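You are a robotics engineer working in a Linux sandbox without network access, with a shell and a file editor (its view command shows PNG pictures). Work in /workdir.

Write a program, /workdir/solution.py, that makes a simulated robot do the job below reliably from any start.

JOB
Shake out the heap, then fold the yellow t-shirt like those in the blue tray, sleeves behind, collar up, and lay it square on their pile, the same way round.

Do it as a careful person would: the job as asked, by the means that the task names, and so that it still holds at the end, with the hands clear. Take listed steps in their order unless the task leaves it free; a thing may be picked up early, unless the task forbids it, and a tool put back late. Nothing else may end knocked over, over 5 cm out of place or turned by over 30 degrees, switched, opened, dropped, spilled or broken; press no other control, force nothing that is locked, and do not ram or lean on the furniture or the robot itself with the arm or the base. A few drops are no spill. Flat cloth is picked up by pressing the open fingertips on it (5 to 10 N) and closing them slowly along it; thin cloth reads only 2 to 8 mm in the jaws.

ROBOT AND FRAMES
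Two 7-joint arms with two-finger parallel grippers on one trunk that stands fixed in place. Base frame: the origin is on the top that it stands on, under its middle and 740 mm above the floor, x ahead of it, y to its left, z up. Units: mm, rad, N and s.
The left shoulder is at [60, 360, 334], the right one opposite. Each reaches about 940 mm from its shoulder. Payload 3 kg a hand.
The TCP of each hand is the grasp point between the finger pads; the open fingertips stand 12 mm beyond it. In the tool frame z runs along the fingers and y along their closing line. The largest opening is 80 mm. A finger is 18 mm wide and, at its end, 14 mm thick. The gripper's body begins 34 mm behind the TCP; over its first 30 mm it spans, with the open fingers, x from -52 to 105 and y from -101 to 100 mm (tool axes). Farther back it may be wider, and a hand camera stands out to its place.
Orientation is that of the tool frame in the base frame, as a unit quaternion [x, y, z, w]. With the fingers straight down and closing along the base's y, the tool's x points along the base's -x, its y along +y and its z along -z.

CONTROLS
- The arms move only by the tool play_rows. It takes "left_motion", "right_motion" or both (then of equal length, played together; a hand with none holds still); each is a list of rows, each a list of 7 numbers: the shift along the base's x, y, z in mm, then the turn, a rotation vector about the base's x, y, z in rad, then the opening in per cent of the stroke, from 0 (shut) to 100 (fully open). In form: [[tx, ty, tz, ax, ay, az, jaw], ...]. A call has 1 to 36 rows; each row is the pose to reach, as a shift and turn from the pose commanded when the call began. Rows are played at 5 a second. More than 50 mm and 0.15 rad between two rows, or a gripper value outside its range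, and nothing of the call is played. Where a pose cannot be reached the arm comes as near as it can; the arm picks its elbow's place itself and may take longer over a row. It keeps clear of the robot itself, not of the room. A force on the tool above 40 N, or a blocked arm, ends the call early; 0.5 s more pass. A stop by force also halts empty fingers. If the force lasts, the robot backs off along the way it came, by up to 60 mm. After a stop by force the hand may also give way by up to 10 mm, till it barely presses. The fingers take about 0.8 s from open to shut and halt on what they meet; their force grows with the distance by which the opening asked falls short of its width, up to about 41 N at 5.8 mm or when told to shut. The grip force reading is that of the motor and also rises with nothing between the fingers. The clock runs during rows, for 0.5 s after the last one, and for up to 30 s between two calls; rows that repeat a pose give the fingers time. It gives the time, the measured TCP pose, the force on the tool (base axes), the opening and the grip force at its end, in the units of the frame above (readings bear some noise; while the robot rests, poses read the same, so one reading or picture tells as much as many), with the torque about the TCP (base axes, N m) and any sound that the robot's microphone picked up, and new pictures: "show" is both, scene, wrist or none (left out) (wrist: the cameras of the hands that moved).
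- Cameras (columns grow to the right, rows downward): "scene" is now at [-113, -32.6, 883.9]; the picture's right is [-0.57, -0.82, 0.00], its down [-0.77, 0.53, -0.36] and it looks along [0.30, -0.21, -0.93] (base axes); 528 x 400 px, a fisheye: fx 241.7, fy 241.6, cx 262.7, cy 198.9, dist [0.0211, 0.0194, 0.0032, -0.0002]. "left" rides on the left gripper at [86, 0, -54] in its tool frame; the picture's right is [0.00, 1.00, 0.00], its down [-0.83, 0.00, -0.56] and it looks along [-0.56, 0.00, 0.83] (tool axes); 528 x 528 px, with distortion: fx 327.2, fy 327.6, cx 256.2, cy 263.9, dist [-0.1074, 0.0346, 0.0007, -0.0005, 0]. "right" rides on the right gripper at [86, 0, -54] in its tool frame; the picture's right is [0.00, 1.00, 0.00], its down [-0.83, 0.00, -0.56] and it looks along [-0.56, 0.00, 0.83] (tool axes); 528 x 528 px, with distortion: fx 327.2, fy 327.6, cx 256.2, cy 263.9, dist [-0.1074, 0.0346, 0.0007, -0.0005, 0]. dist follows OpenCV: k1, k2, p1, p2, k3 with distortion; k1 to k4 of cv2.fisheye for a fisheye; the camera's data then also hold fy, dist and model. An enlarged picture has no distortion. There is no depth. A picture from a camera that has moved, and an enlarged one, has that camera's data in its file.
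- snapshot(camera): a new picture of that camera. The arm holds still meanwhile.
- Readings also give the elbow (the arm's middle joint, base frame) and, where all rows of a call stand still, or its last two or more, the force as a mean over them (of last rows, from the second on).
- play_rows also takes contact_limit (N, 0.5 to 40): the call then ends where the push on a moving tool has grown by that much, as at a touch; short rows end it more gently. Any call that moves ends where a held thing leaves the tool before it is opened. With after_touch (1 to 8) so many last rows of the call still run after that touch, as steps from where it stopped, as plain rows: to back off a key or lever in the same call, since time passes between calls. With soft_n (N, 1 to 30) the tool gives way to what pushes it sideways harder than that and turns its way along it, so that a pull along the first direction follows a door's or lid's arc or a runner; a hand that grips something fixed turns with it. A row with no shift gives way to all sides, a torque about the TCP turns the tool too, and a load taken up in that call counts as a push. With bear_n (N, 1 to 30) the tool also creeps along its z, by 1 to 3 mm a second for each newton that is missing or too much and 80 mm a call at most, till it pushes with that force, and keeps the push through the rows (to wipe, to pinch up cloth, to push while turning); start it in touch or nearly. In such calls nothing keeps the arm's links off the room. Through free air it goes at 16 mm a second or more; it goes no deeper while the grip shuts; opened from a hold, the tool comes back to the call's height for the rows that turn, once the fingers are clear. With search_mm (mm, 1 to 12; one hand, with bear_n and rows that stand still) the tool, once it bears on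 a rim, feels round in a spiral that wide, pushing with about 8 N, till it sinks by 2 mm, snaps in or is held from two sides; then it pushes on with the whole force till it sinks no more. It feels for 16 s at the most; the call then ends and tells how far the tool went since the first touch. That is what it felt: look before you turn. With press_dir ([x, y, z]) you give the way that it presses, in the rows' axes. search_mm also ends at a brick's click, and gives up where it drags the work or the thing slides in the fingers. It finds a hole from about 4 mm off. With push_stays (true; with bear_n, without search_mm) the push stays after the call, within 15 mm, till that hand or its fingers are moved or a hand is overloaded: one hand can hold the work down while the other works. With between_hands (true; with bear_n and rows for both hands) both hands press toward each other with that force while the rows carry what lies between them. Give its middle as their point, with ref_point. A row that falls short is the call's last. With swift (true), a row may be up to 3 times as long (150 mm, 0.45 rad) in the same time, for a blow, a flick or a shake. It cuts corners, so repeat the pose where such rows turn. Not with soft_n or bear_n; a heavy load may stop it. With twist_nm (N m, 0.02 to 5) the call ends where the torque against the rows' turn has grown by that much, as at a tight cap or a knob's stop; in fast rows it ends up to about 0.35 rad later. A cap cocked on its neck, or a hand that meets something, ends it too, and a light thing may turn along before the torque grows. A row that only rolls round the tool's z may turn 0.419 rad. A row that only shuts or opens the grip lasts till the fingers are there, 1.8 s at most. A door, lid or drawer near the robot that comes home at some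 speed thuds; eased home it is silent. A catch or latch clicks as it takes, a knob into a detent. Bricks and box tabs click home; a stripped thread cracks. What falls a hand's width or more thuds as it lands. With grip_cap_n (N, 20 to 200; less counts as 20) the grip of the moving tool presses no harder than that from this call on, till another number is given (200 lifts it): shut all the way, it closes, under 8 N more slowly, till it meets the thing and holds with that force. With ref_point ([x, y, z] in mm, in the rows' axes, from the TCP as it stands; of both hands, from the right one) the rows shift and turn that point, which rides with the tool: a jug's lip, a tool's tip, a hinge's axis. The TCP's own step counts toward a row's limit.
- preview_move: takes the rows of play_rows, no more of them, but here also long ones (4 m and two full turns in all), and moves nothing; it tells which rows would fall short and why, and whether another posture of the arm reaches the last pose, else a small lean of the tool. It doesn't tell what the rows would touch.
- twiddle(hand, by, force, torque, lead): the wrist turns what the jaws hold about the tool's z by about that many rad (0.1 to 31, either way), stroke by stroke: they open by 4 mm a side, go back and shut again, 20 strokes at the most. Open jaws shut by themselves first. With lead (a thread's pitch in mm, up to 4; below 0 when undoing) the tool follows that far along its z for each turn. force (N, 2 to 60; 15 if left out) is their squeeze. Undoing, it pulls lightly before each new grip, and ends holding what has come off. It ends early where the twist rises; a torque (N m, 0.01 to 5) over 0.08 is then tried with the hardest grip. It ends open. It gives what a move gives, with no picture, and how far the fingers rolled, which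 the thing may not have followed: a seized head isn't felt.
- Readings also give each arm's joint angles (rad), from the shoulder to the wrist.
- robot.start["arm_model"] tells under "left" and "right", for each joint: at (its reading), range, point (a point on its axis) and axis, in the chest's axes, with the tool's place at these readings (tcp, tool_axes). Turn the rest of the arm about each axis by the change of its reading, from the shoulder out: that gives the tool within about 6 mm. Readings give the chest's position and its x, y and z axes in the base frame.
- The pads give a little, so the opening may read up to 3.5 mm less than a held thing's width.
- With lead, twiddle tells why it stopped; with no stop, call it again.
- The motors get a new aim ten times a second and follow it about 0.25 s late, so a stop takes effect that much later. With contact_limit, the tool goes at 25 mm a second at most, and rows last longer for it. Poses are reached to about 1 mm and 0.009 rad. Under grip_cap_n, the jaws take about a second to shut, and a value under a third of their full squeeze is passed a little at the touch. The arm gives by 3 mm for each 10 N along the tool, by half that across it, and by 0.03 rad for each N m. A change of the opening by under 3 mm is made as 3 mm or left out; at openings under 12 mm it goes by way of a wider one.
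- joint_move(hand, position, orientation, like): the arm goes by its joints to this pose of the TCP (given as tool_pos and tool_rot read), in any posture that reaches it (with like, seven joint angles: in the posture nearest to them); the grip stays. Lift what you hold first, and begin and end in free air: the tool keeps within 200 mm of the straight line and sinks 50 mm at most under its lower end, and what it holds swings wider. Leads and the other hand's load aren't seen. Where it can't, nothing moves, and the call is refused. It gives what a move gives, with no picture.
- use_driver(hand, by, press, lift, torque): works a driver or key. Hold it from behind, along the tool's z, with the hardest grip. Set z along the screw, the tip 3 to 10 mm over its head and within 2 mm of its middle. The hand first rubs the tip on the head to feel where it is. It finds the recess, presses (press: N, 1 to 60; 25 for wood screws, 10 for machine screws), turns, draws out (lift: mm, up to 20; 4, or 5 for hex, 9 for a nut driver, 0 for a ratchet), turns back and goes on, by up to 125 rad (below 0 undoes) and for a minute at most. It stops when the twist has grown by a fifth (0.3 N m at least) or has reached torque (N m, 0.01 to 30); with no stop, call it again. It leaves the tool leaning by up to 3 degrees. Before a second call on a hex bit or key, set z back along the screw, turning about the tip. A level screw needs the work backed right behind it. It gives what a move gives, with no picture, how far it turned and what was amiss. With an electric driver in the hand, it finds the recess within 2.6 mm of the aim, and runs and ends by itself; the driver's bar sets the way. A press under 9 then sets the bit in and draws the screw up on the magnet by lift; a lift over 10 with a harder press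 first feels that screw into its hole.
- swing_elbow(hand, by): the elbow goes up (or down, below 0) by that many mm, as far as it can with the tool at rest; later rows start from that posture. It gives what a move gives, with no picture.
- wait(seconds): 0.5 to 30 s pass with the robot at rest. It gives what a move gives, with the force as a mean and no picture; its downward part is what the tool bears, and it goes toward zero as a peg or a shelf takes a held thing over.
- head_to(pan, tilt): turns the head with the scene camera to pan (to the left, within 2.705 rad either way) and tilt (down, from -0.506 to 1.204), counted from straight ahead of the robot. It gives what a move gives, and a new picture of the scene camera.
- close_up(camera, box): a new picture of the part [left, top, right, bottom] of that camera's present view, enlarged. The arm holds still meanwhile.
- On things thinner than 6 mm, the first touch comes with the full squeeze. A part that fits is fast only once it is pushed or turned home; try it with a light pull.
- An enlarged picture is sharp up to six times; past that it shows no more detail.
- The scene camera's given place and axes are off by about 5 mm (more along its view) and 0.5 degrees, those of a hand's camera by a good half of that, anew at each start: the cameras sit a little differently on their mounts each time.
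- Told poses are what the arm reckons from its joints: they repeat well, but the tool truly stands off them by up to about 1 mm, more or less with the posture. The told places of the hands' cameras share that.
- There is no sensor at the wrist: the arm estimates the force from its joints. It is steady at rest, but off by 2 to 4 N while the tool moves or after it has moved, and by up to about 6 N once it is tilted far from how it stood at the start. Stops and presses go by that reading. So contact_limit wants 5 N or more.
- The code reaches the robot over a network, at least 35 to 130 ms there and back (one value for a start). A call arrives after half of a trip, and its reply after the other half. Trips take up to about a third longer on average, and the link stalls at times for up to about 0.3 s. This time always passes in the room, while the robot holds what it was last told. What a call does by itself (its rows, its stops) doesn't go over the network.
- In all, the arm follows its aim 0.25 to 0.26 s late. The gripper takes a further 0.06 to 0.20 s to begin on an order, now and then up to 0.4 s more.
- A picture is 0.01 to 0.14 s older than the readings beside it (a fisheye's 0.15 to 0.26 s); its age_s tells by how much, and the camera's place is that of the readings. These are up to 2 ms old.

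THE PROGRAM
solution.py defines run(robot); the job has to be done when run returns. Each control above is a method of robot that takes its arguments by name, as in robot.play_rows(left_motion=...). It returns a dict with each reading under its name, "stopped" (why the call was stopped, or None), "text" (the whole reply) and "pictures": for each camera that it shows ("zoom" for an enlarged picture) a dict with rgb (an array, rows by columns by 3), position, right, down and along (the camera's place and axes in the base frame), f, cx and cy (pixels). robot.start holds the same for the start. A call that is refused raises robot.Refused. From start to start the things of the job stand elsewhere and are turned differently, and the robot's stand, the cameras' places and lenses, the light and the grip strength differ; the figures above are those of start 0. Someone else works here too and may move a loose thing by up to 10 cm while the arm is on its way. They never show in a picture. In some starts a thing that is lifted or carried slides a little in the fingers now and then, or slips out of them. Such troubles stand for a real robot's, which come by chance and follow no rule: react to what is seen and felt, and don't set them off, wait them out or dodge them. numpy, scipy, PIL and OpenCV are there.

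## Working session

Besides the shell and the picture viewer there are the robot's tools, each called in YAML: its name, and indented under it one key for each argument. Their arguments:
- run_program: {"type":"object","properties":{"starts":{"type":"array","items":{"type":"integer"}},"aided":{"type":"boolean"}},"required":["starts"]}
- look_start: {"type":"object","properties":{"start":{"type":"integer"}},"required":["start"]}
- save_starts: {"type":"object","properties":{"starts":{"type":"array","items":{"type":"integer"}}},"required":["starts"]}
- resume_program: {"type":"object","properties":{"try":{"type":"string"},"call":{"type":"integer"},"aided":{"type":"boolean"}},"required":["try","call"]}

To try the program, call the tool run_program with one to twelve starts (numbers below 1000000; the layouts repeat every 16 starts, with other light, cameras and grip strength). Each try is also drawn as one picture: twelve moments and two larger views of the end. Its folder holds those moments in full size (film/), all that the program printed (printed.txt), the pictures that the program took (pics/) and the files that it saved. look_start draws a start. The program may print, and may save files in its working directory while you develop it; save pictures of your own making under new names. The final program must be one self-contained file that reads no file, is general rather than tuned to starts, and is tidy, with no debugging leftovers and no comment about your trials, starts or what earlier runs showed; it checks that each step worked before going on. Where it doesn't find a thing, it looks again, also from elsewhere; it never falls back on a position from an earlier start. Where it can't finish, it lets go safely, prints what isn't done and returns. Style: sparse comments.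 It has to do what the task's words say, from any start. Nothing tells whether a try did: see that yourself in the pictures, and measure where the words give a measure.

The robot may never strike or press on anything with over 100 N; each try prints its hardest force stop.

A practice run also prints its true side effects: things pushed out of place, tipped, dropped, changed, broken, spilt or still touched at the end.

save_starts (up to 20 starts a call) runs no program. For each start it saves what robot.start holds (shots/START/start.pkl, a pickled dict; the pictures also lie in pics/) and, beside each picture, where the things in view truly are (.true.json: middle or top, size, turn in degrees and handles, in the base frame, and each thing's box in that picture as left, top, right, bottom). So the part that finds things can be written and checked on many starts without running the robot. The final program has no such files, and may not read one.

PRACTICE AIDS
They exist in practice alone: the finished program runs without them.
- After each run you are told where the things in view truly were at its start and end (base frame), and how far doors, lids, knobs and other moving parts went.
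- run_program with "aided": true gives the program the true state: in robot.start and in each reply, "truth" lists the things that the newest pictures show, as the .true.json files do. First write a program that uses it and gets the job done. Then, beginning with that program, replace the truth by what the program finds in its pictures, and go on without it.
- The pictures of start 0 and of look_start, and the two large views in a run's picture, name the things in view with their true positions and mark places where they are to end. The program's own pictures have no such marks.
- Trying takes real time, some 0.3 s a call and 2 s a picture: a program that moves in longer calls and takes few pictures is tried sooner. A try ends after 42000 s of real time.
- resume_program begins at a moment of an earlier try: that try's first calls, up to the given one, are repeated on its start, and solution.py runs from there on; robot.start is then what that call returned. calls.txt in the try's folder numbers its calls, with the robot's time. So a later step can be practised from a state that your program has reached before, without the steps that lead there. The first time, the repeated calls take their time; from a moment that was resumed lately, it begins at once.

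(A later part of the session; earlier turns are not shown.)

```bash
cd /workdir; cat src/a_see.py
```

```text
"""Shake out the yellow t-shirt, fold it and lay it on the pile in the blue tray."""
import cv2
import numpy as np
from scipy.ndimage import binary_fill_holes, gaussian_filter1d
from scipy.spatial import cKDTree
from scipy.spatial.transform import Rotation

HANDS = ("left", "right")
OTHER = {"left": "right", "right": "left"}
SIDE = {"left": 1.0, "right": -1.0}
SHOULDER = {"left": np.array([60.0, 360.0]), "right": np.array([60.0, -360.0])}
POST = np.array([30.0, 0.0])
UP = np.array([0.0, 0.0, 1.0])

# Half of the flat shirt's outline: across from the middle, and along from the collar's top.
HALF_SHIRT = np.array([(0, -6), (40, -5), (52, 0), (62, -10), (136, -41), (197, -69), (250, -105),
                       (202, -188), (160, -180), (160, -420), (0, -420)], float)
SHIRT_LENGTH = 420.0


class Setback(Exception):
    """A step did not work; the job is taken up again from what is seen."""


def vec(*parts):
    return np.hstack(parts).astype(float)


def unit(v):
    return v / (np.linalg.norm(v, axis=-1, keepdims=True) + 1e-9)


def heading(v):
    return np.degrees(np.arctan2(v[..., 1], v[..., 0]))


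def direction(degrees):
    a = np.radians(degrees)
    return np.stack([np.cos(a), np.sin(a)], -1)


def left_of(v):
    return np.stack([-v[..., 1], v[..., 0]], -1)


def wrap(degrees):
    return (degrees + 180) % 360 - 180


def resample(polygon, step):
    """Evenly spaced points of a closed outline, anticlockwise, with their outward normals."""
    if np.sum(left_of(polygon) * np.roll(polygon, -1, 0)) < 0:
        polygon = polygon[::-1]
    closed = np.vstack([polygon, polygon[:1]])
    run = np.r_[0, np.cumsum(np.linalg.norm(np.diff(closed, axis=0), axis=1))]
    at = np.linspace(0, run[-1], max(8, int(run[-1] / step)), endpoint=False)
    points = np.stack([np.interp(at, run, closed[:, k]) for k in (0, 1)], 1)
    smooth = gaussian_filter1d(points, 5 / step, axis=0, mode="wrap")
    return points, -left_of(unit(np.roll(smooth, -1, 0) - np.roll(smooth, 1, 0)))


class Frame:
    """A place on the table with a collar direction; arrays give many frames at once."""

    def __init__(self, origin, angle):
        self.origin, self.angle = np.asarray(origin, float), angle
        self.along = direction(angle)
        self.across = -left_of(self.along)

    def world(self, u, v):
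        return self.origin + u * self.across + v * self.along

    def local(self, points):
        return np.stack([(points - self.origin) @ self.across, (points - self.origin) @ self.along], -1)


def project(picture, points):
    """Pixels of base-frame points; those that the camera cannot see come out negative."""
    axes = np.array([picture["right"], picture["down"], picture["along"]], float)
    x, y, z = np.moveaxis((points - np.asarray(picture["position"], float)) @ axes.T, -1, 0)
    k = picture.get("dist")
    if picture.get("model") == "fisheye":
        r = np.hypot(x, y) + 1e-9
        t = np.arctan2(r, z)
        scale = t * (1 + t**2 * (k[0] + t**2 * (k[1] + t**2 * (k[2] + t**2 * k[3])))) / r
        u, v, seen = x * scale, y * scale, t < 1.15
    else:
        u, v = x / np.maximum(z, 1.0), y / np.maximum(z, 1.0)
        r2 = np.minimum(u * u + v * v, 3.0)
        seen = (z > 1) & (r2 < 2.2)
        if k is not None and len(k):
            radial = 1 + r2 * (k[0] + r2 * (k[1] + r2 * k[4]))
            u, v = (u * radial + 2 * k[2] * u * v + k[3] * (r2 + 2 * u * u),
                    v * radial + k[2] * (r2 + 2 * v * v) + 2 * k[3] * u * v)
    pixels = np.stack([u * picture["f"] + picture["cx"], v * picture.get("fy", picture["f"]) + picture["cy"]], -1)
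    pixels[~seen] = -1e4
    return pixels


class View:
    """A picture redrawn to scale on a plane, with the colours that matter picked out."""

    def __init__(self, picture, origin, axes, low, high, res):
        self.picture, self.origin, self.axes = picture, np.asarray(origin, float), np.asarray(axes, float)
        self.low, self.res = np.asarray(low, float), res
        grid = np.stack(np.meshgrid(*(np.arange(a, b, res) for a, b in zip(low, high))), -1)
        pixels = project(picture, self.origin + grid @ self.axes).astype(np.float32)
        rows, columns = picture["rgb"].shape[:2]
        self.seen = np.all((pixels >= 0) & (pixels <= [columns - 1, picture.get("last_row", rows - 1)]), -1)
        smooth = cv2.GaussianBlur(np.asarray(picture["rgb"], np.float32), (0, 0), 0.8)
        self.rgb = cv2.remap(smooth, pixels[..., 0], pixels[..., 1], cv2.INTER_LINEAR) + 4
        r, g, b = np.moveaxis(self.rgb, -1, 0)
        self.yellow = self.seen & (b < 0.585 * g) & (r > 0.93 * g) & (r < 1.6 * g) & (g > 22)
        self.blue = self.seen & (b > 1.35 * r) & (g > 1.3 * r)
        self.red = self.seen & (r > 1.9 * g) & (r > 45)
        self.navy = self.seen & (b > 1.17 * g) & (g < 1.3 * r) & (b > 1.0 * r)

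    @classmethod
    def level(cls, picture, centre, half, z=3.0, res=2.0):
        return cls(picture, z * UP, np.eye(3)[:2], np.subtract(centre, half), np.add(centre, half), res)

    @classmethod
    def upright(cls, picture, foot, sideways, half, bottom, top, res=2.0):
        return cls(picture, vec(foot[:2], 0), [vec(sideways, 0), UP], (-half, bottom), (half, top), res)

    def points(self, mask):
        return self.low + self.res * np.argwhere(mask)[:, ::-1]

    def grid(self):
        return self.points(np.ones_like(self.seen)).reshape(*self.seen.shape, 2)

    def blobs(self, mask, least, bridge=6.0):
        """Connected parts of a mask with at least that area, holes filled, largest first."""
        size = 2 * int(round(bridge / self.res / 2)) + 1
        mask = cv2.morphologyEx(mask.astype(np.uint8), cv2.MORPH_OPEN, np.ones((2, 2), np.uint8))
        mask = cv2.morphologyEx(mask, cv2.MORPH_CLOSE, cv2.getStructuringElement(cv2.MORPH_ELLIPSE, (size, size)))
        _, labels, stats, _ = cv2.connectedComponentsWithStats(mask)
        areas = stats[1:, cv2.CC_STAT_AREA] * self.res**2
        return [Blob(self, binary_fill_holes(labels == k + 1)) for k in np.argsort(-areas) if areas[k] >= least]

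    def cloths(self, least=5000, within=True):
        near = cv2.dilate(self.yellow.astype(np.uint8), np.ones((int(50 / self.res),) * 2, np.uint8)) > 0
        return self.blobs((self.yellow | (self.red | self.navy) & near) & within, least)


class Blob:
    def __init__(self, view, mask):
        self.view, self.mask = view, mask
        self.points = view.points(mask)
        self.centre = self.points.mean(0)
        self.area = len(self.points) * view.res**2
        contour = max(cv2.findContours(mask.astype(np.uint8), cv2.RETR_EXTERNAL, cv2.CHAIN_APPROX_NONE)[0], key=len)
        self.outline, self.normals = resample(view.low + view.res * contour[:, 0].astype(float), 3.0)
        rim = cv2.dilate(mask.astype(np.uint8), np.ones((5, 5), np.uint8)) > 0
        self.whole = view.seen[rim].all() and not (rim[[0, -1]].any() or rim[:, [0, -1]].any())
        self.motif = view.points(mask & (view.red | view.navy))
        self.shows_motif = len(self.motif) * view.res**2 > 150

    def holds(self, points):
        column, row = np.moveaxis(np.round((points - self.view.low) / self.view.res).astype(int), -1, 0)
        rows, columns = self.mask.shape
        return self.mask[row.clip(0, rows - 1), column.clip(0, columns - 1)]

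    def box(self, collar=None):
        """Frame and size (across, along) of the tightest rectangle, headed most nearly that way."""
        centre, size, angle = cv2.minAreaRect(self.outline.astype(np.float32))
        if collar is None:
            collar = angle if size[0] > size[1] else angle + 90
        turns = int(round(wrap(collar - angle) / 90))
        return Frame(centre, angle + 90 * turns), np.array(size if turns % 2 else size[::-1])


SHIRT, SHIRT_NORMALS = resample(np.vstack([HALF_SHIRT, HALF_SHIRT[-2:0:-1] * [-1, 1]]), 14.0)
YOKE = SHIRT[:, 1] > -62
SHIRT_MAP = cv2.fillPoly(np.zeros((220, 260), np.uint8), [np.round((SHIRT + [260, 430]) / 2).astype(np.int32)], 1) > 0
SHIRT_DOTS = np.argwhere(SHIRT_MAP[4::8, 4::8])[:, ::-1] * 16.0 + 8 - [260, 430]


def in_shirt(points):
    column, row = np.moveaxis(((points + [260, 430]) / 2).astype(int), -1, 0)
    return SHIRT_MAP[row.clip(0, 219), column.clip(0, 259)]


class ShirtFit:
    """The shirt's outline laid over a blob; the shirt may be flat or lie doubled along one line."""

    def __init__(self, blob):
        self.blob = blob
        frames, matches = self.align()
        strength = matches @ (1.0 + YOKE)
        rated = []
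        for k in np.argsort(-strength):
            if len(rated) < 14 and all(np.linalg.norm(frames[k].origin - frames[j].origin) > 12 for *_, j in rated):
                overlap = self.overlap_of(frames[k])
                rated.append((overlap + 0.15 * matches[k, YOKE].mean(), overlap, k))
        _, self.overlap, best = max(rated)
        self.frame, match = frames[best], matches[best]
        self.outline = self.frame.local(blob.outline)
        self.yoke, self.body = match[YOKE].mean(), match[SHIRT[:, 1] < -205].mean()
        self.match = match  #DEV

    def align(self):
        """Try the collar all round the blob and slide each try onto the edges near it."""
        outline, normals = self.blob.outline, self.blob.normals
        tree = cKDTree(outline)
        seeds = np.arange(0, len(outline), 7)
        chord = outline[(seeds + 42) % len(outline)] - outline[(seeds - 42) % len(outline)]
        origin, angle = outline[seeds].copy(), heading(chord) - 90
        for sigma in (30, 24, 18, 14, 12, 10, 9, 8):
            frames = Frame(origin[:, None], angle[:, None])
            points = frames.world(SHIRT[:, :1], SHIRT[:, 1:])
            facing = frames.world(SHIRT_NORMALS[:, :1], SHIRT_NORMALS[:, 1:]) - frames.origin
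            distance, nearest = tree.query(points)
            normal = normals[nearest]
            match = np.exp(-0.5 * (distance / sigma)**2) * (np.sum(facing * normal, -1) > 0.6)
            weight = match * (1 + YOKE)
            lever = np.sum(left_of(points - frames.origin) * normal, -1) / 200
            rows = np.concatenate([normal, lever[..., None]], -1)
            miss = np.sum((outline[nearest] - points) * normal, -1)
            system = np.einsum("sp,spi,spj->sij", weight, rows, rows) + 0.3 * np.eye(3)
            step = np.linalg.solve(system, np.einsum("sp,spi->si", weight * miss, rows)[..., None])[..., 0]
            origin, angle = origin + step[:, :2], angle + np.degrees(step[:, 2] / 200)
        return [Frame(o, a) for o, a in zip(origin, angle)], match

    def overlap_of(self, frame):
        """Share of area in common with the shirt, doubled along whichever side of the blob suits best."""
        step = int(16 / self.blob.view.res)
        grid = np.zeros_like(self.blob.mask)
        grid[::step, ::step] = True
        dots = frame.local(self.blob.view.points(grid & self.blob.mask))
        outward = direction(np.arange(0, 360, 5.0))[:, None]
        crease = np.percentile(np.sum(dots * outward, -1), 97.5, axis=1)[:, None] + 5
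        crease[0] = 1e4
        mirrored = dots + 2 * (crease - np.sum(dots * outward, -1))[..., None] * outward
        explained = (in_shirt(dots) | in_shirt(mirrored)).mean(1)
        beyond = np.maximum(np.sum(SHIRT_DOTS * outward, -1) - crease, 0)
        doubled = SHIRT_DOTS - 2 * beyond[..., None] * outward
        covered = self.blob.holds(frame.world(doubled[..., :1], doubled[..., 1:])).mean(1)
        collar_kept = beyond[:, SHIRT_DOTS[:, 1] > -45].max(1) < 12
        return np.max(explained * covered * collar_kept)

    def edge_near(self, u, v):
        return self.blob.outline[np.argmin(np.linalg.norm(self.outline - [u, v], axis=1))]


class Table:
    """The free part of the top: inside its edges, clear of the tray and of the robot's own feet."""

    def __init__(self, view, tray):
        self.tray = tray
        towards = tray.across * np.sign(tray.across @ (tray.origin - POST))
        self.edges = [(towards, towards @ tray.origin - 105)]
        grid = view.grid()
        logs = np.log(cv2.GaussianBlur(view.rgb, (0, 0), 0.8))
        tone = np.dstack([logs[..., 0] - logs[..., 1], logs[..., 2] - logs[..., 1], 0.35 * logs[..., 1]])
        things = cv2.dilate((view.yellow | view.blue | ~view.seen).astype(np.uint8), np.ones((9, 9), np.uint8)) > 0
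        sample = ~things & (np.abs(grid[..., 0] - 290) < 140) & (np.abs(grid[..., 1]) < 170)
        wood = ~things & (np.linalg.norm(tone[..., :2] - np.median(tone[sample][:, :2], 0), axis=-1) < 0.1)
        wood &= (grid[..., 0] > 140) & (grid @ towards < self.edges[0][1])
        layers = np.dstack([tone, wood]).astype(np.float32)
        for angle in (tray.angle, tray.angle + 180, heading(towards)):
            self.find_edge(view, layers, angle)

    def find_edge(self, view, layers, angle):
        """Add the nearest long, sharp, straight border of the wood that faces about that way."""
        offsets, run = np.arange(330.0, 850, 4), np.arange(-800.0, 800, 8)
        angles = angle + np.arange(-7, 7.1, 1)
        counts, shares = [], []
        for outward in direction(angles):
            where = (offsets[:, None, None] * outward + run[:, None] * left_of(outward) - view.low) / view.res
            band = cv2.remap(layers, *np.moveaxis(where.astype(np.float32), -1, 0), cv2.INTER_LINEAR)
            inner, outer = np.roll(band, 2, 0), np.roll(band, -2, 0)
            wood = np.roll(band[..., 3], 4, 0) > 0.9
            sharp = wood & (np.linalg.norm((inner - outer)[..., :3], axis=-1) > 0.05)
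            counts.append(sharp.sum(1))
            shares.append(sharp.sum(1) / (wood.sum(1) + 8))
        score = np.array(counts) * (np.array(shares) > 0.55)
        score[:, :4] = score[:, -2:] = 0
        found = np.flatnonzero(score.max(0) >= 22)
        if len(found):
            near = score[:, found[0]:found[0] + 10]
            turn, offset = np.unravel_index(np.argmax(near), near.shape)
            self.edges.append((direction(angles[turn]), offsets[found[0] + offset]))

    def room(self, points):
        """How far points lie inside the free part."""
        gaps = [offset - points @ outward for outward, offset in self.edges]
        gaps += [np.linalg.norm(points - foot, axis=-1) - 105 for foot in SHOULDER.values()]
        gaps += [np.linalg.norm(points - POST, axis=-1) - 65, points[..., 0] - 40]
        return np.min(gaps, 0)

    def from_pile(self, points):
        return np.linalg.norm(np.maximum(np.abs(self.tray.local(points)) - [100, 120], 0), axis=-1)


def find_tray(view):
    """The blue rim's points, or None."""
    parts = view.blobs(view.blue, 1200, bridge=20)
    if not parts:
        return None
    return np.vstack([p.points for p in parts if np.linalg.norm(p.centre - parts[0].centre) < 330])


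def find_pile(view):
    """The cloth that lies in the blue tray, or None."""
    rim = find_tray(view)
    if rim is None:
        return None
    centre, size, angle = cv2.minAreaRect(rim.astype(np.float32))
    inside = np.all(np.abs(Frame(centre, angle + 90).local(view.grid())) < np.array(size) / 2 + 20, -1)
    cloths = view.cloths(25000, inside)
    return cloths[0] if cloths else None


def collar_frame(blob):
    """Frame and size of a folded shirt that lies face up: its motif is at the end away from the collar."""
    frame, size = blob.box()
    if blob.shows_motif and frame.local(blob.motif)[:, 1].mean() > 0:
        frame = Frame(frame.origin, frame.angle + 180)
    return frame, size
```

```bash
cd /workdir; cat src/b_move.py; cat src/d_dev.py; cat src/e_var.py; cat dev/build.sh
```

```text
FAST, BRISK, EASY, SLOW = 115.0, 70.0, 45.0, 14.0  # mm a row
FINGERS_DOWN = Rotation.from_quat([0, 1, 0, 0])
TIP = 12.0
# Balls (x, y, z, radius) that fill the hand and wrist, in the tool frame.
HAND_BALLS = np.array([(0, 0, -10, 28), (0, 68, -70, 38), (0, -68, -70, 38), (0, 0, -70, 42),
                       (80, 0, -70, 35), (0, 0, -150, 50), (0, 0, -220, 54)], float)


def at(place=None, turn=None, jaw=None, rows=1):
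    """A waypoint: TCP place, (yaw, pitch, roll) from fingers down, opening in mm. What is left out stays."""
    blank = [np.nan] * 3
    return vec(blank if place is None else place, blank if turn is None else turn, np.nan if jaw is None else jaw, rows)


def rotation(turn):
    return Rotation.from_euler("ZYX", turn, degrees=True) * FINGERS_DOWN


def balls(poses):
    return poses[:, None, :3] + np.einsum("nij,bj->nbi", rotation(poses[:, 3:6]).as_matrix(), HAND_BALLS[:, :3])


def radius(hand, place):
    return np.linalg.norm(place[..., :2] - SHOULDER[hand], axis=-1)


def azimuth(hand, place):
    return heading(place[..., :2] - SHOULDER[hand])


def easy_yaw(hand, place):
    """The yaw that leaves the last joint in the middle of its range."""
    return azimuth(hand, place) - 45 * SIDE[hand]


def wrist_strain(hand, place, lean):
    """How far the wrist is out of its easy range, with the fingers leaning outward by that much."""
    a = np.radians(lean)
    out = radius(hand, place) - 207 * np.sin(a) - 88 * np.cos(a)
    up = place[2] + 207 * np.cos(a) - 88 * np.sin(a) - 333
    return np.maximum(np.hypot(out, up) - 680, 0) + np.maximum(250 - np.hypot(out, np.maximum(up - 100, 0)), 0)


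def leaning(hand, place, yaw, level=False):
    """The turn with that yaw, leant no more than reach needs; level keeps both fingertips at one height."""
    leans = np.arange(-30.0, 46, 2)
    lean = np.radians(leans[np.argmin(wrist_strain(hand, place, leans) + 0.05 * np.abs(leans))])
    ahead, aside = np.sin(lean) * direction(azimuth(hand, place) - yaw)
    roll = np.degrees(np.arcsin(aside))
    return vec(yaw, -np.degrees(np.arctan2(ahead, np.cos(lean))), np.clip(roll, -5, 5) if level else roll)


def reach_cost(hand, place):
    r = radius(hand, place)
    return (0.5 * np.maximum(350 - r, 0)**2 + 2 * np.maximum(305 - r, 0)**2 + 3 * np.maximum(r - 745, 0)**2
            + 2 * np.maximum(175 - np.linalg.norm(place - POST, axis=-1), 0)**2)


def pair_cost(left, right):
    """Grows as two hands get out of easy reach or into the way of each other's arm."""
    apart = np.linalg.norm(left - right, axis=-1)
    cost = reach_cost("left", left) + reach_cost("right", right)
    for hand, own, other in (("left", left, right), ("right", right, left)):
        arm = unit(own - SHOULDER[hand])
        aside = -SIDE[hand] * np.sum((other - own) * left_of(arm), -1)
        clear = np.where(np.sum((other - own) * arm, -1) > 0, apart, aside)
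        cost = cost + np.maximum(np.minimum(0.95 * apart, 220) - clear, 0)**2
    return cost


def back_to_back(places):
    """Yaws that point the cameras away from each other, the jaws closing across the line between the hands."""
    yaw = wrap(heading(places["left"][:2] - places["right"][:2]) - 90)
    return {"left": yaw - 90, "right": yaw + 90}


class Arms:
    def __init__(self, robot):
        self.robot, self.state = robot, robot.start
        self.aim = {}
        for hand in HANDS:
            self.reset(hand)

    def reset(self, hand):
        turn = (self.turn(hand) * FINGERS_DOWN.inv()).as_euler("ZYX", degrees=True)
        self.aim[hand] = vec(self.place(hand), turn, min(self.gap(hand), 80))

    def place(self, hand):
        return np.array(self.state[hand + "_tool_pos"], float)

    def turn(self, hand):
        return Rotation.from_quat(self.state[hand + "_tool_rot"])

    def gap(self, hand):
        return self.state[hand + "_finger_gap"]

    def holds(self, hand):
        return self.aim[hand][6] == 0 and self.gap(hand) > 0.6

    def call(self, name, **arguments):
        try:
            reply = getattr(self.robot, name)(**arguments)
        except self.robot.Refused as refusal:
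            raise Setback(f"{name} was refused: {refusal}") from refusal
        if "left_tool_pos" in reply:
            self.state = reply
        return reply

    def picture(self, camera):
        picture = self.call("snapshot", camera=camera)["pictures"][camera]
        return dict(picture, last_row=350) if camera in HANDS else picture

    def enlarged(self, scene, point, half):
        """A close-up of the scene camera around a point."""
        middle = project(scene, point[None])[0]
        reach = np.clip(half * scene["f"] / np.linalg.norm(point - scene["position"]), 30, 190)
        rows, columns = scene["rgb"].shape[:2]
        middle = np.clip(middle, reach, [columns - reach, rows - reach])
        box = [int(b) for b in (*(middle - reach), *(middle + reach))]
        return self.call("close_up", camera="scene", box=box)["pictures"]["zoom"]

    def plan(self, paths, step):
        """One pose a row for each hand, the hands passing their waypoints together."""
        poses = {hand: self.aim[hand][None] for hand in paths}
        for k in range(max(map(len, paths.values()))):
            lines, rows = {}, 1
            for hand, path in paths.items():
                start, waypoint = poses[hand][-1], path[k] if k < len(path) else at()
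                line = np.linspace(start, np.where(np.isnan(waypoint[:7]), start, waypoint[:7]), 121)
                r = radius(hand, line)
                line[:, :2] += unit(line[:, :2] - SHOULDER[hand]) * np.maximum(min(r[0], r[-1], 345) - r, 0)[:, None]
                change = 120 * np.diff(line, axis=0)
                rows = max(rows, waypoint[7], np.linalg.norm(change[:, :3], axis=1).max() / step,
                           np.linalg.norm(change[0, 3:6]) / (6.8 * max(1, step / EASY)))
                lines[hand] = line
            picks = np.linspace(0, 120, int(np.ceil(rows - 1e-6)) + 1)[1:]
            for hand, line in lines.items():
                poses[hand] = np.vstack([poses[hand], np.array([np.interp(picks, range(121), c) for c in line.T]).T])
        return {hand: p[1:] for hand, p in poses.items()}

    def rows(self, poses):
        return {hand + "_motion": np.c_[p[:, :3] - self.place(hand),
                                        (rotation(p[:, 3:6]) * self.turn(hand).inv()).as_rotvec(),
                                        np.clip(p[:, 6] / 0.8, 0, 100)].tolist() for hand, p in poses.items()}

    def hand_gap(self, poses):
        left, right = (balls(poses.get(hand, self.aim[hand][None])) for hand in HANDS)
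        sizes = HAND_BALLS[:, 3]
        return np.min(np.linalg.norm(left[:, :, None] - right[:, None], axis=-1) - sizes[:, None] - sizes)

    def can_reach(self, paths):
        poses = self.plan(paths, 140.0)
        rows = {name: r[:36] for name, r in self.rows(poses).items()}
        try:
            return "every row is in reach" in self.call("preview_move", **rows)["text"]
        except Setback:
            return False

    def move(self, paths, step=FAST, **options):
        poses = self.plan(paths, step)
        if self.hand_gap(poses) < min(5, self.hand_gap({}) - 1):
            return self.move_in_turn(paths, step)
        if step > EASY:
            options["swift"] = True
        while len(next(iter(poses.values()))):
            turned = np.max([np.abs(p[:, 3:6] - self.aim[hand][3:6]).sum(1) for hand, p in poses.items()], 0)
            count = min(36, int(np.argmax(np.r_[turned, 999] > 170)))
            self.play({hand: p[:count] for hand, p in poses.items()}, options)
            poses = {hand: p[count:] for hand, p in poses.items()}

    def move_in_turn(self, paths, step):
        clear = [hand for hand in paths if self.hand_gap(self.plan({hand: paths[hand]}, step)) > 5]
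        if len(paths) < 2 or not clear or any(map(self.holds, HANDS)):
            raise Setback("the hands would meet")
        for hand in (clear[0], OTHER[clear[0]]):
            self.move({hand: paths[hand]}, step)

    def play(self, poses, options):
        reply = self.call("play_rows", **self.rows(poses), **options)
        short = False
        for hand, p in poses.items():
            p = np.vstack([self.aim[hand], p])
            miss = (np.linalg.norm(p[:, :3] - self.place(hand), axis=1)
                    + 100 * (rotation(p[:, 3:6]) * self.turn(hand).inv()).magnitude())
            if miss[-1] > 22 or reply["stopped"]:
                nearest = p[len(p) - 1 - np.argmin(miss[::-1])]
                self.aim[hand], short = vec(self.place(hand), nearest[3:]), True
            else:
                self.aim[hand] = p[-1]
        if short:
            raise Setback(reply["stopped"] or "a pose was out of reach")


# ---- development harness ----
import os, time, traceback, pickle
_LOG = open("log.txt", "w"); _T0 = time.time(); _S = {"n": 0, "truth": None, "clock": 0, "calls": 0, "setbacks": 0}
class _Quit(Exception): pass
def note(*a): print("[%d %.0fs]" % (_S["calls"], _S["clock"]), *a, file=_LOG, flush=True)
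def _save(tag, im):
    _S["n"] += 1; cv2.imwrite("d%02d_%s.png" % (_S["n"], tag), im)
def draw(tag, blob, fit=None, marks=(), upright=False):
    if blob is None: return
    v = blob.view
    if not upright:
        c = (blob.outline.min(0) + blob.outline.max(0)) / 2; h = max(np.ptp(blob.outline, axis=0).max() / 2 + 30, 170)
        v = View.level(v.picture, c, (h, h), v.origin[2], h / 200)
    o = np.clip(v.rgb, 0, 255).astype(np.uint8)[:, :, ::-1].copy(); o[~v.seen] //= 2
    px = lambda q: tuple(((q - v.low) / v.res).astype(int).tolist())
    for q in blob.outline[::3]: cv2.circle(o, px(q), 0, (255, 255, 255), -1)
    if fit is not None:
        for q, m in zip(fit.frame.world(SHIRT[:, :1], SHIRT[:, 1:]), fit.match): cv2.circle(o, px(q), 1, (0, int(255 * m), int(255 * (1 - m))), -1)
    for q in marks: cv2.circle(o, px(q), 3, (255, 0, 255), -1)
    _save(tag, np.ascontiguousarray(o[::-1] if upright else np.rot90(o)[:, ::-1]))
    t = _S["truth"] or {}
    note("draw", _S["n"], tag, t.get("own_corners"), t.get("neck"), t.get("top_z"), t.get("lies_open"))
def peek(job, tag, camera=None, point=None, half=300):
    a = job.arms
    if camera: _save(tag, a.picture(camera)["rgb"][:, :, ::-1]); return
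    if point is None:
        hs = [h for h in HANDS if a.aim[h][6] == 0] or HANDS
        point = np.mean([a.place(h) for h in hs], 0); point[2] = max(point[2] - 120, 0)
    _save(tag, a.enlarged(job.scene, point, half)["rgb"][:, :, ::-1])
    t = _S["truth"] or {}
    note("peek", _S["n"], tag, t.get("own_corners"), t.get("neck"), t.get("top_z"))
def setback_hook(job):
    _S["setbacks"] += 1
    if job.scene is not None: peek(job, "setback", half=400)
    if _S["setbacks"] > LIMITS["setbacks"]: raise _Quit()
class _Proxy:
    def __init__(s, robot): s.r = robot; s.start = robot.start; s.Refused = robot.Refused; s.see(robot.start)
    def see(s, r):
        for t in r.get("truth") or []:
            if t["name"] == "yellow t-shirt": _S["truth"] = t
        _S["clock"] = r.get("clock", _S["clock"])
    def __getattr__(s, name):
        def f(**k):
            if _S["clock"] > LIMITS["clock"] or time.time() - _T0 > LIMITS["real"]: raise _Quit()
            try: r = getattr(s.r, name)(**k)
            except s.Refused as e: note("REFUSED", name, e); raise
            _S["calls"] += 1; s.see(r)
            extra = [l for l in r.get("text", "").split("\n") if l and not l.startswith(("left_", "right_", "clock", "chest", "head pan", "left joints", "right joints", "pictures", "truth", "stops so far", "taken", "stopped in")) and "times; it has" not in l]
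            extra = [l for l in extra if not l.startswith(("played", "every row"))]
            if extra or r.get("stopped"): note("  TEXT", name, r.get("stopped"), " | ".join(extra)[:400])
            if name in ("play_rows", "joint_move"):
                note("  mv %.0f" % (time.time() - _T0), *["%s %s F%s g%.1f q%s" % (h[0], np.round(r[h + "_tool_pos"]).astype(int).tolist(), np.round(r[h + "_ft_force"]).astype(int).tolist(), r[h + "_finger_gap"], np.round(r[h + "_joint angles"], 1).tolist()) for h in HANDS if h + "_motion" in k or k.get("hand") == h])
            return r
        return f
_run = run
def run(robot):
    try: start = int(os.getcwd().split("start")[-1].split("_")[0])
    except ValueError: start = -1
    P.update(VARIANTS.get(start, {})); note("start", start, VARIANTS.get(start))
    try: globals().get("dev_main", _run)(_Proxy(robot)); note("END")
    except _Quit: note("QUIT"); print("quit")
    except Exception: note(traceback.format_exc()); print("EXC")
LIMITS = dict(setbacks=1, clock=200, real=5400)
_S1=dict(w=30,over=-4,zrel=24,sweep=0,roll=0); _S2=dict(w=30,over=3,zrel=22,sweep=25,roll=0); _S3=dict(w=24,over=-4,zrel=34,sweep=0,roll=20); _S4=dict(w=36,over=3,zrel=29,sweep=35,roll=15)
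_C1=dict(cross="collar",cw=36,czrel=34,csweep=0,croll=0); _C2=dict(cross="collar",cw=36,czrel=27,csweep=35,croll=0); _C3=dict(cross="collar",cw=30,czrel=50,csweep=0,croll=25); _C4=dict(cross="hem",cw=36,czrel=30,csweep=25,croll=0)
def _v(s,c,carry,kw,gu,**k): return dict(s,**c,carry=carry,kw=kw,grip_u=gu,**k)
VARIANTS = {10:_v(_S1,_C1,"side",50,125),13:_v(_S2,_C2,"side",36,110),14:_v(_S3,_C3,"fold",50,145),7:_v(_S4,_C4,"collar",60,125),
 1:_v(_S2,_C1,"collar",60,145),2:_v(_S1,_C2,"corner",50,110),3:_v(_S3,_C4,"side",50,125),5:_v(_S4,_C3,"side",65,145),
 8:_v(_S1,_C4,"fold",50,110),9:_v(_S2,_C3,"collar",45,125),12:_v(_S3,_C2,"fold",36,145),4:_v(_S4,_C1,"corner",60,110)}
#!/bin/sh
cd /workdir
if [ "$1" = final ]; then cat src/a_see.py src/b_move.py src/c_job.py | grep -v '#DEV$' > solution.py
else cat src/a_see.py src/b_move.py src/c_job.py src/d_dev.py src/e_var.py > solution.py; fi
python3 -m py_compile solution.py && wc -l solution.py
```

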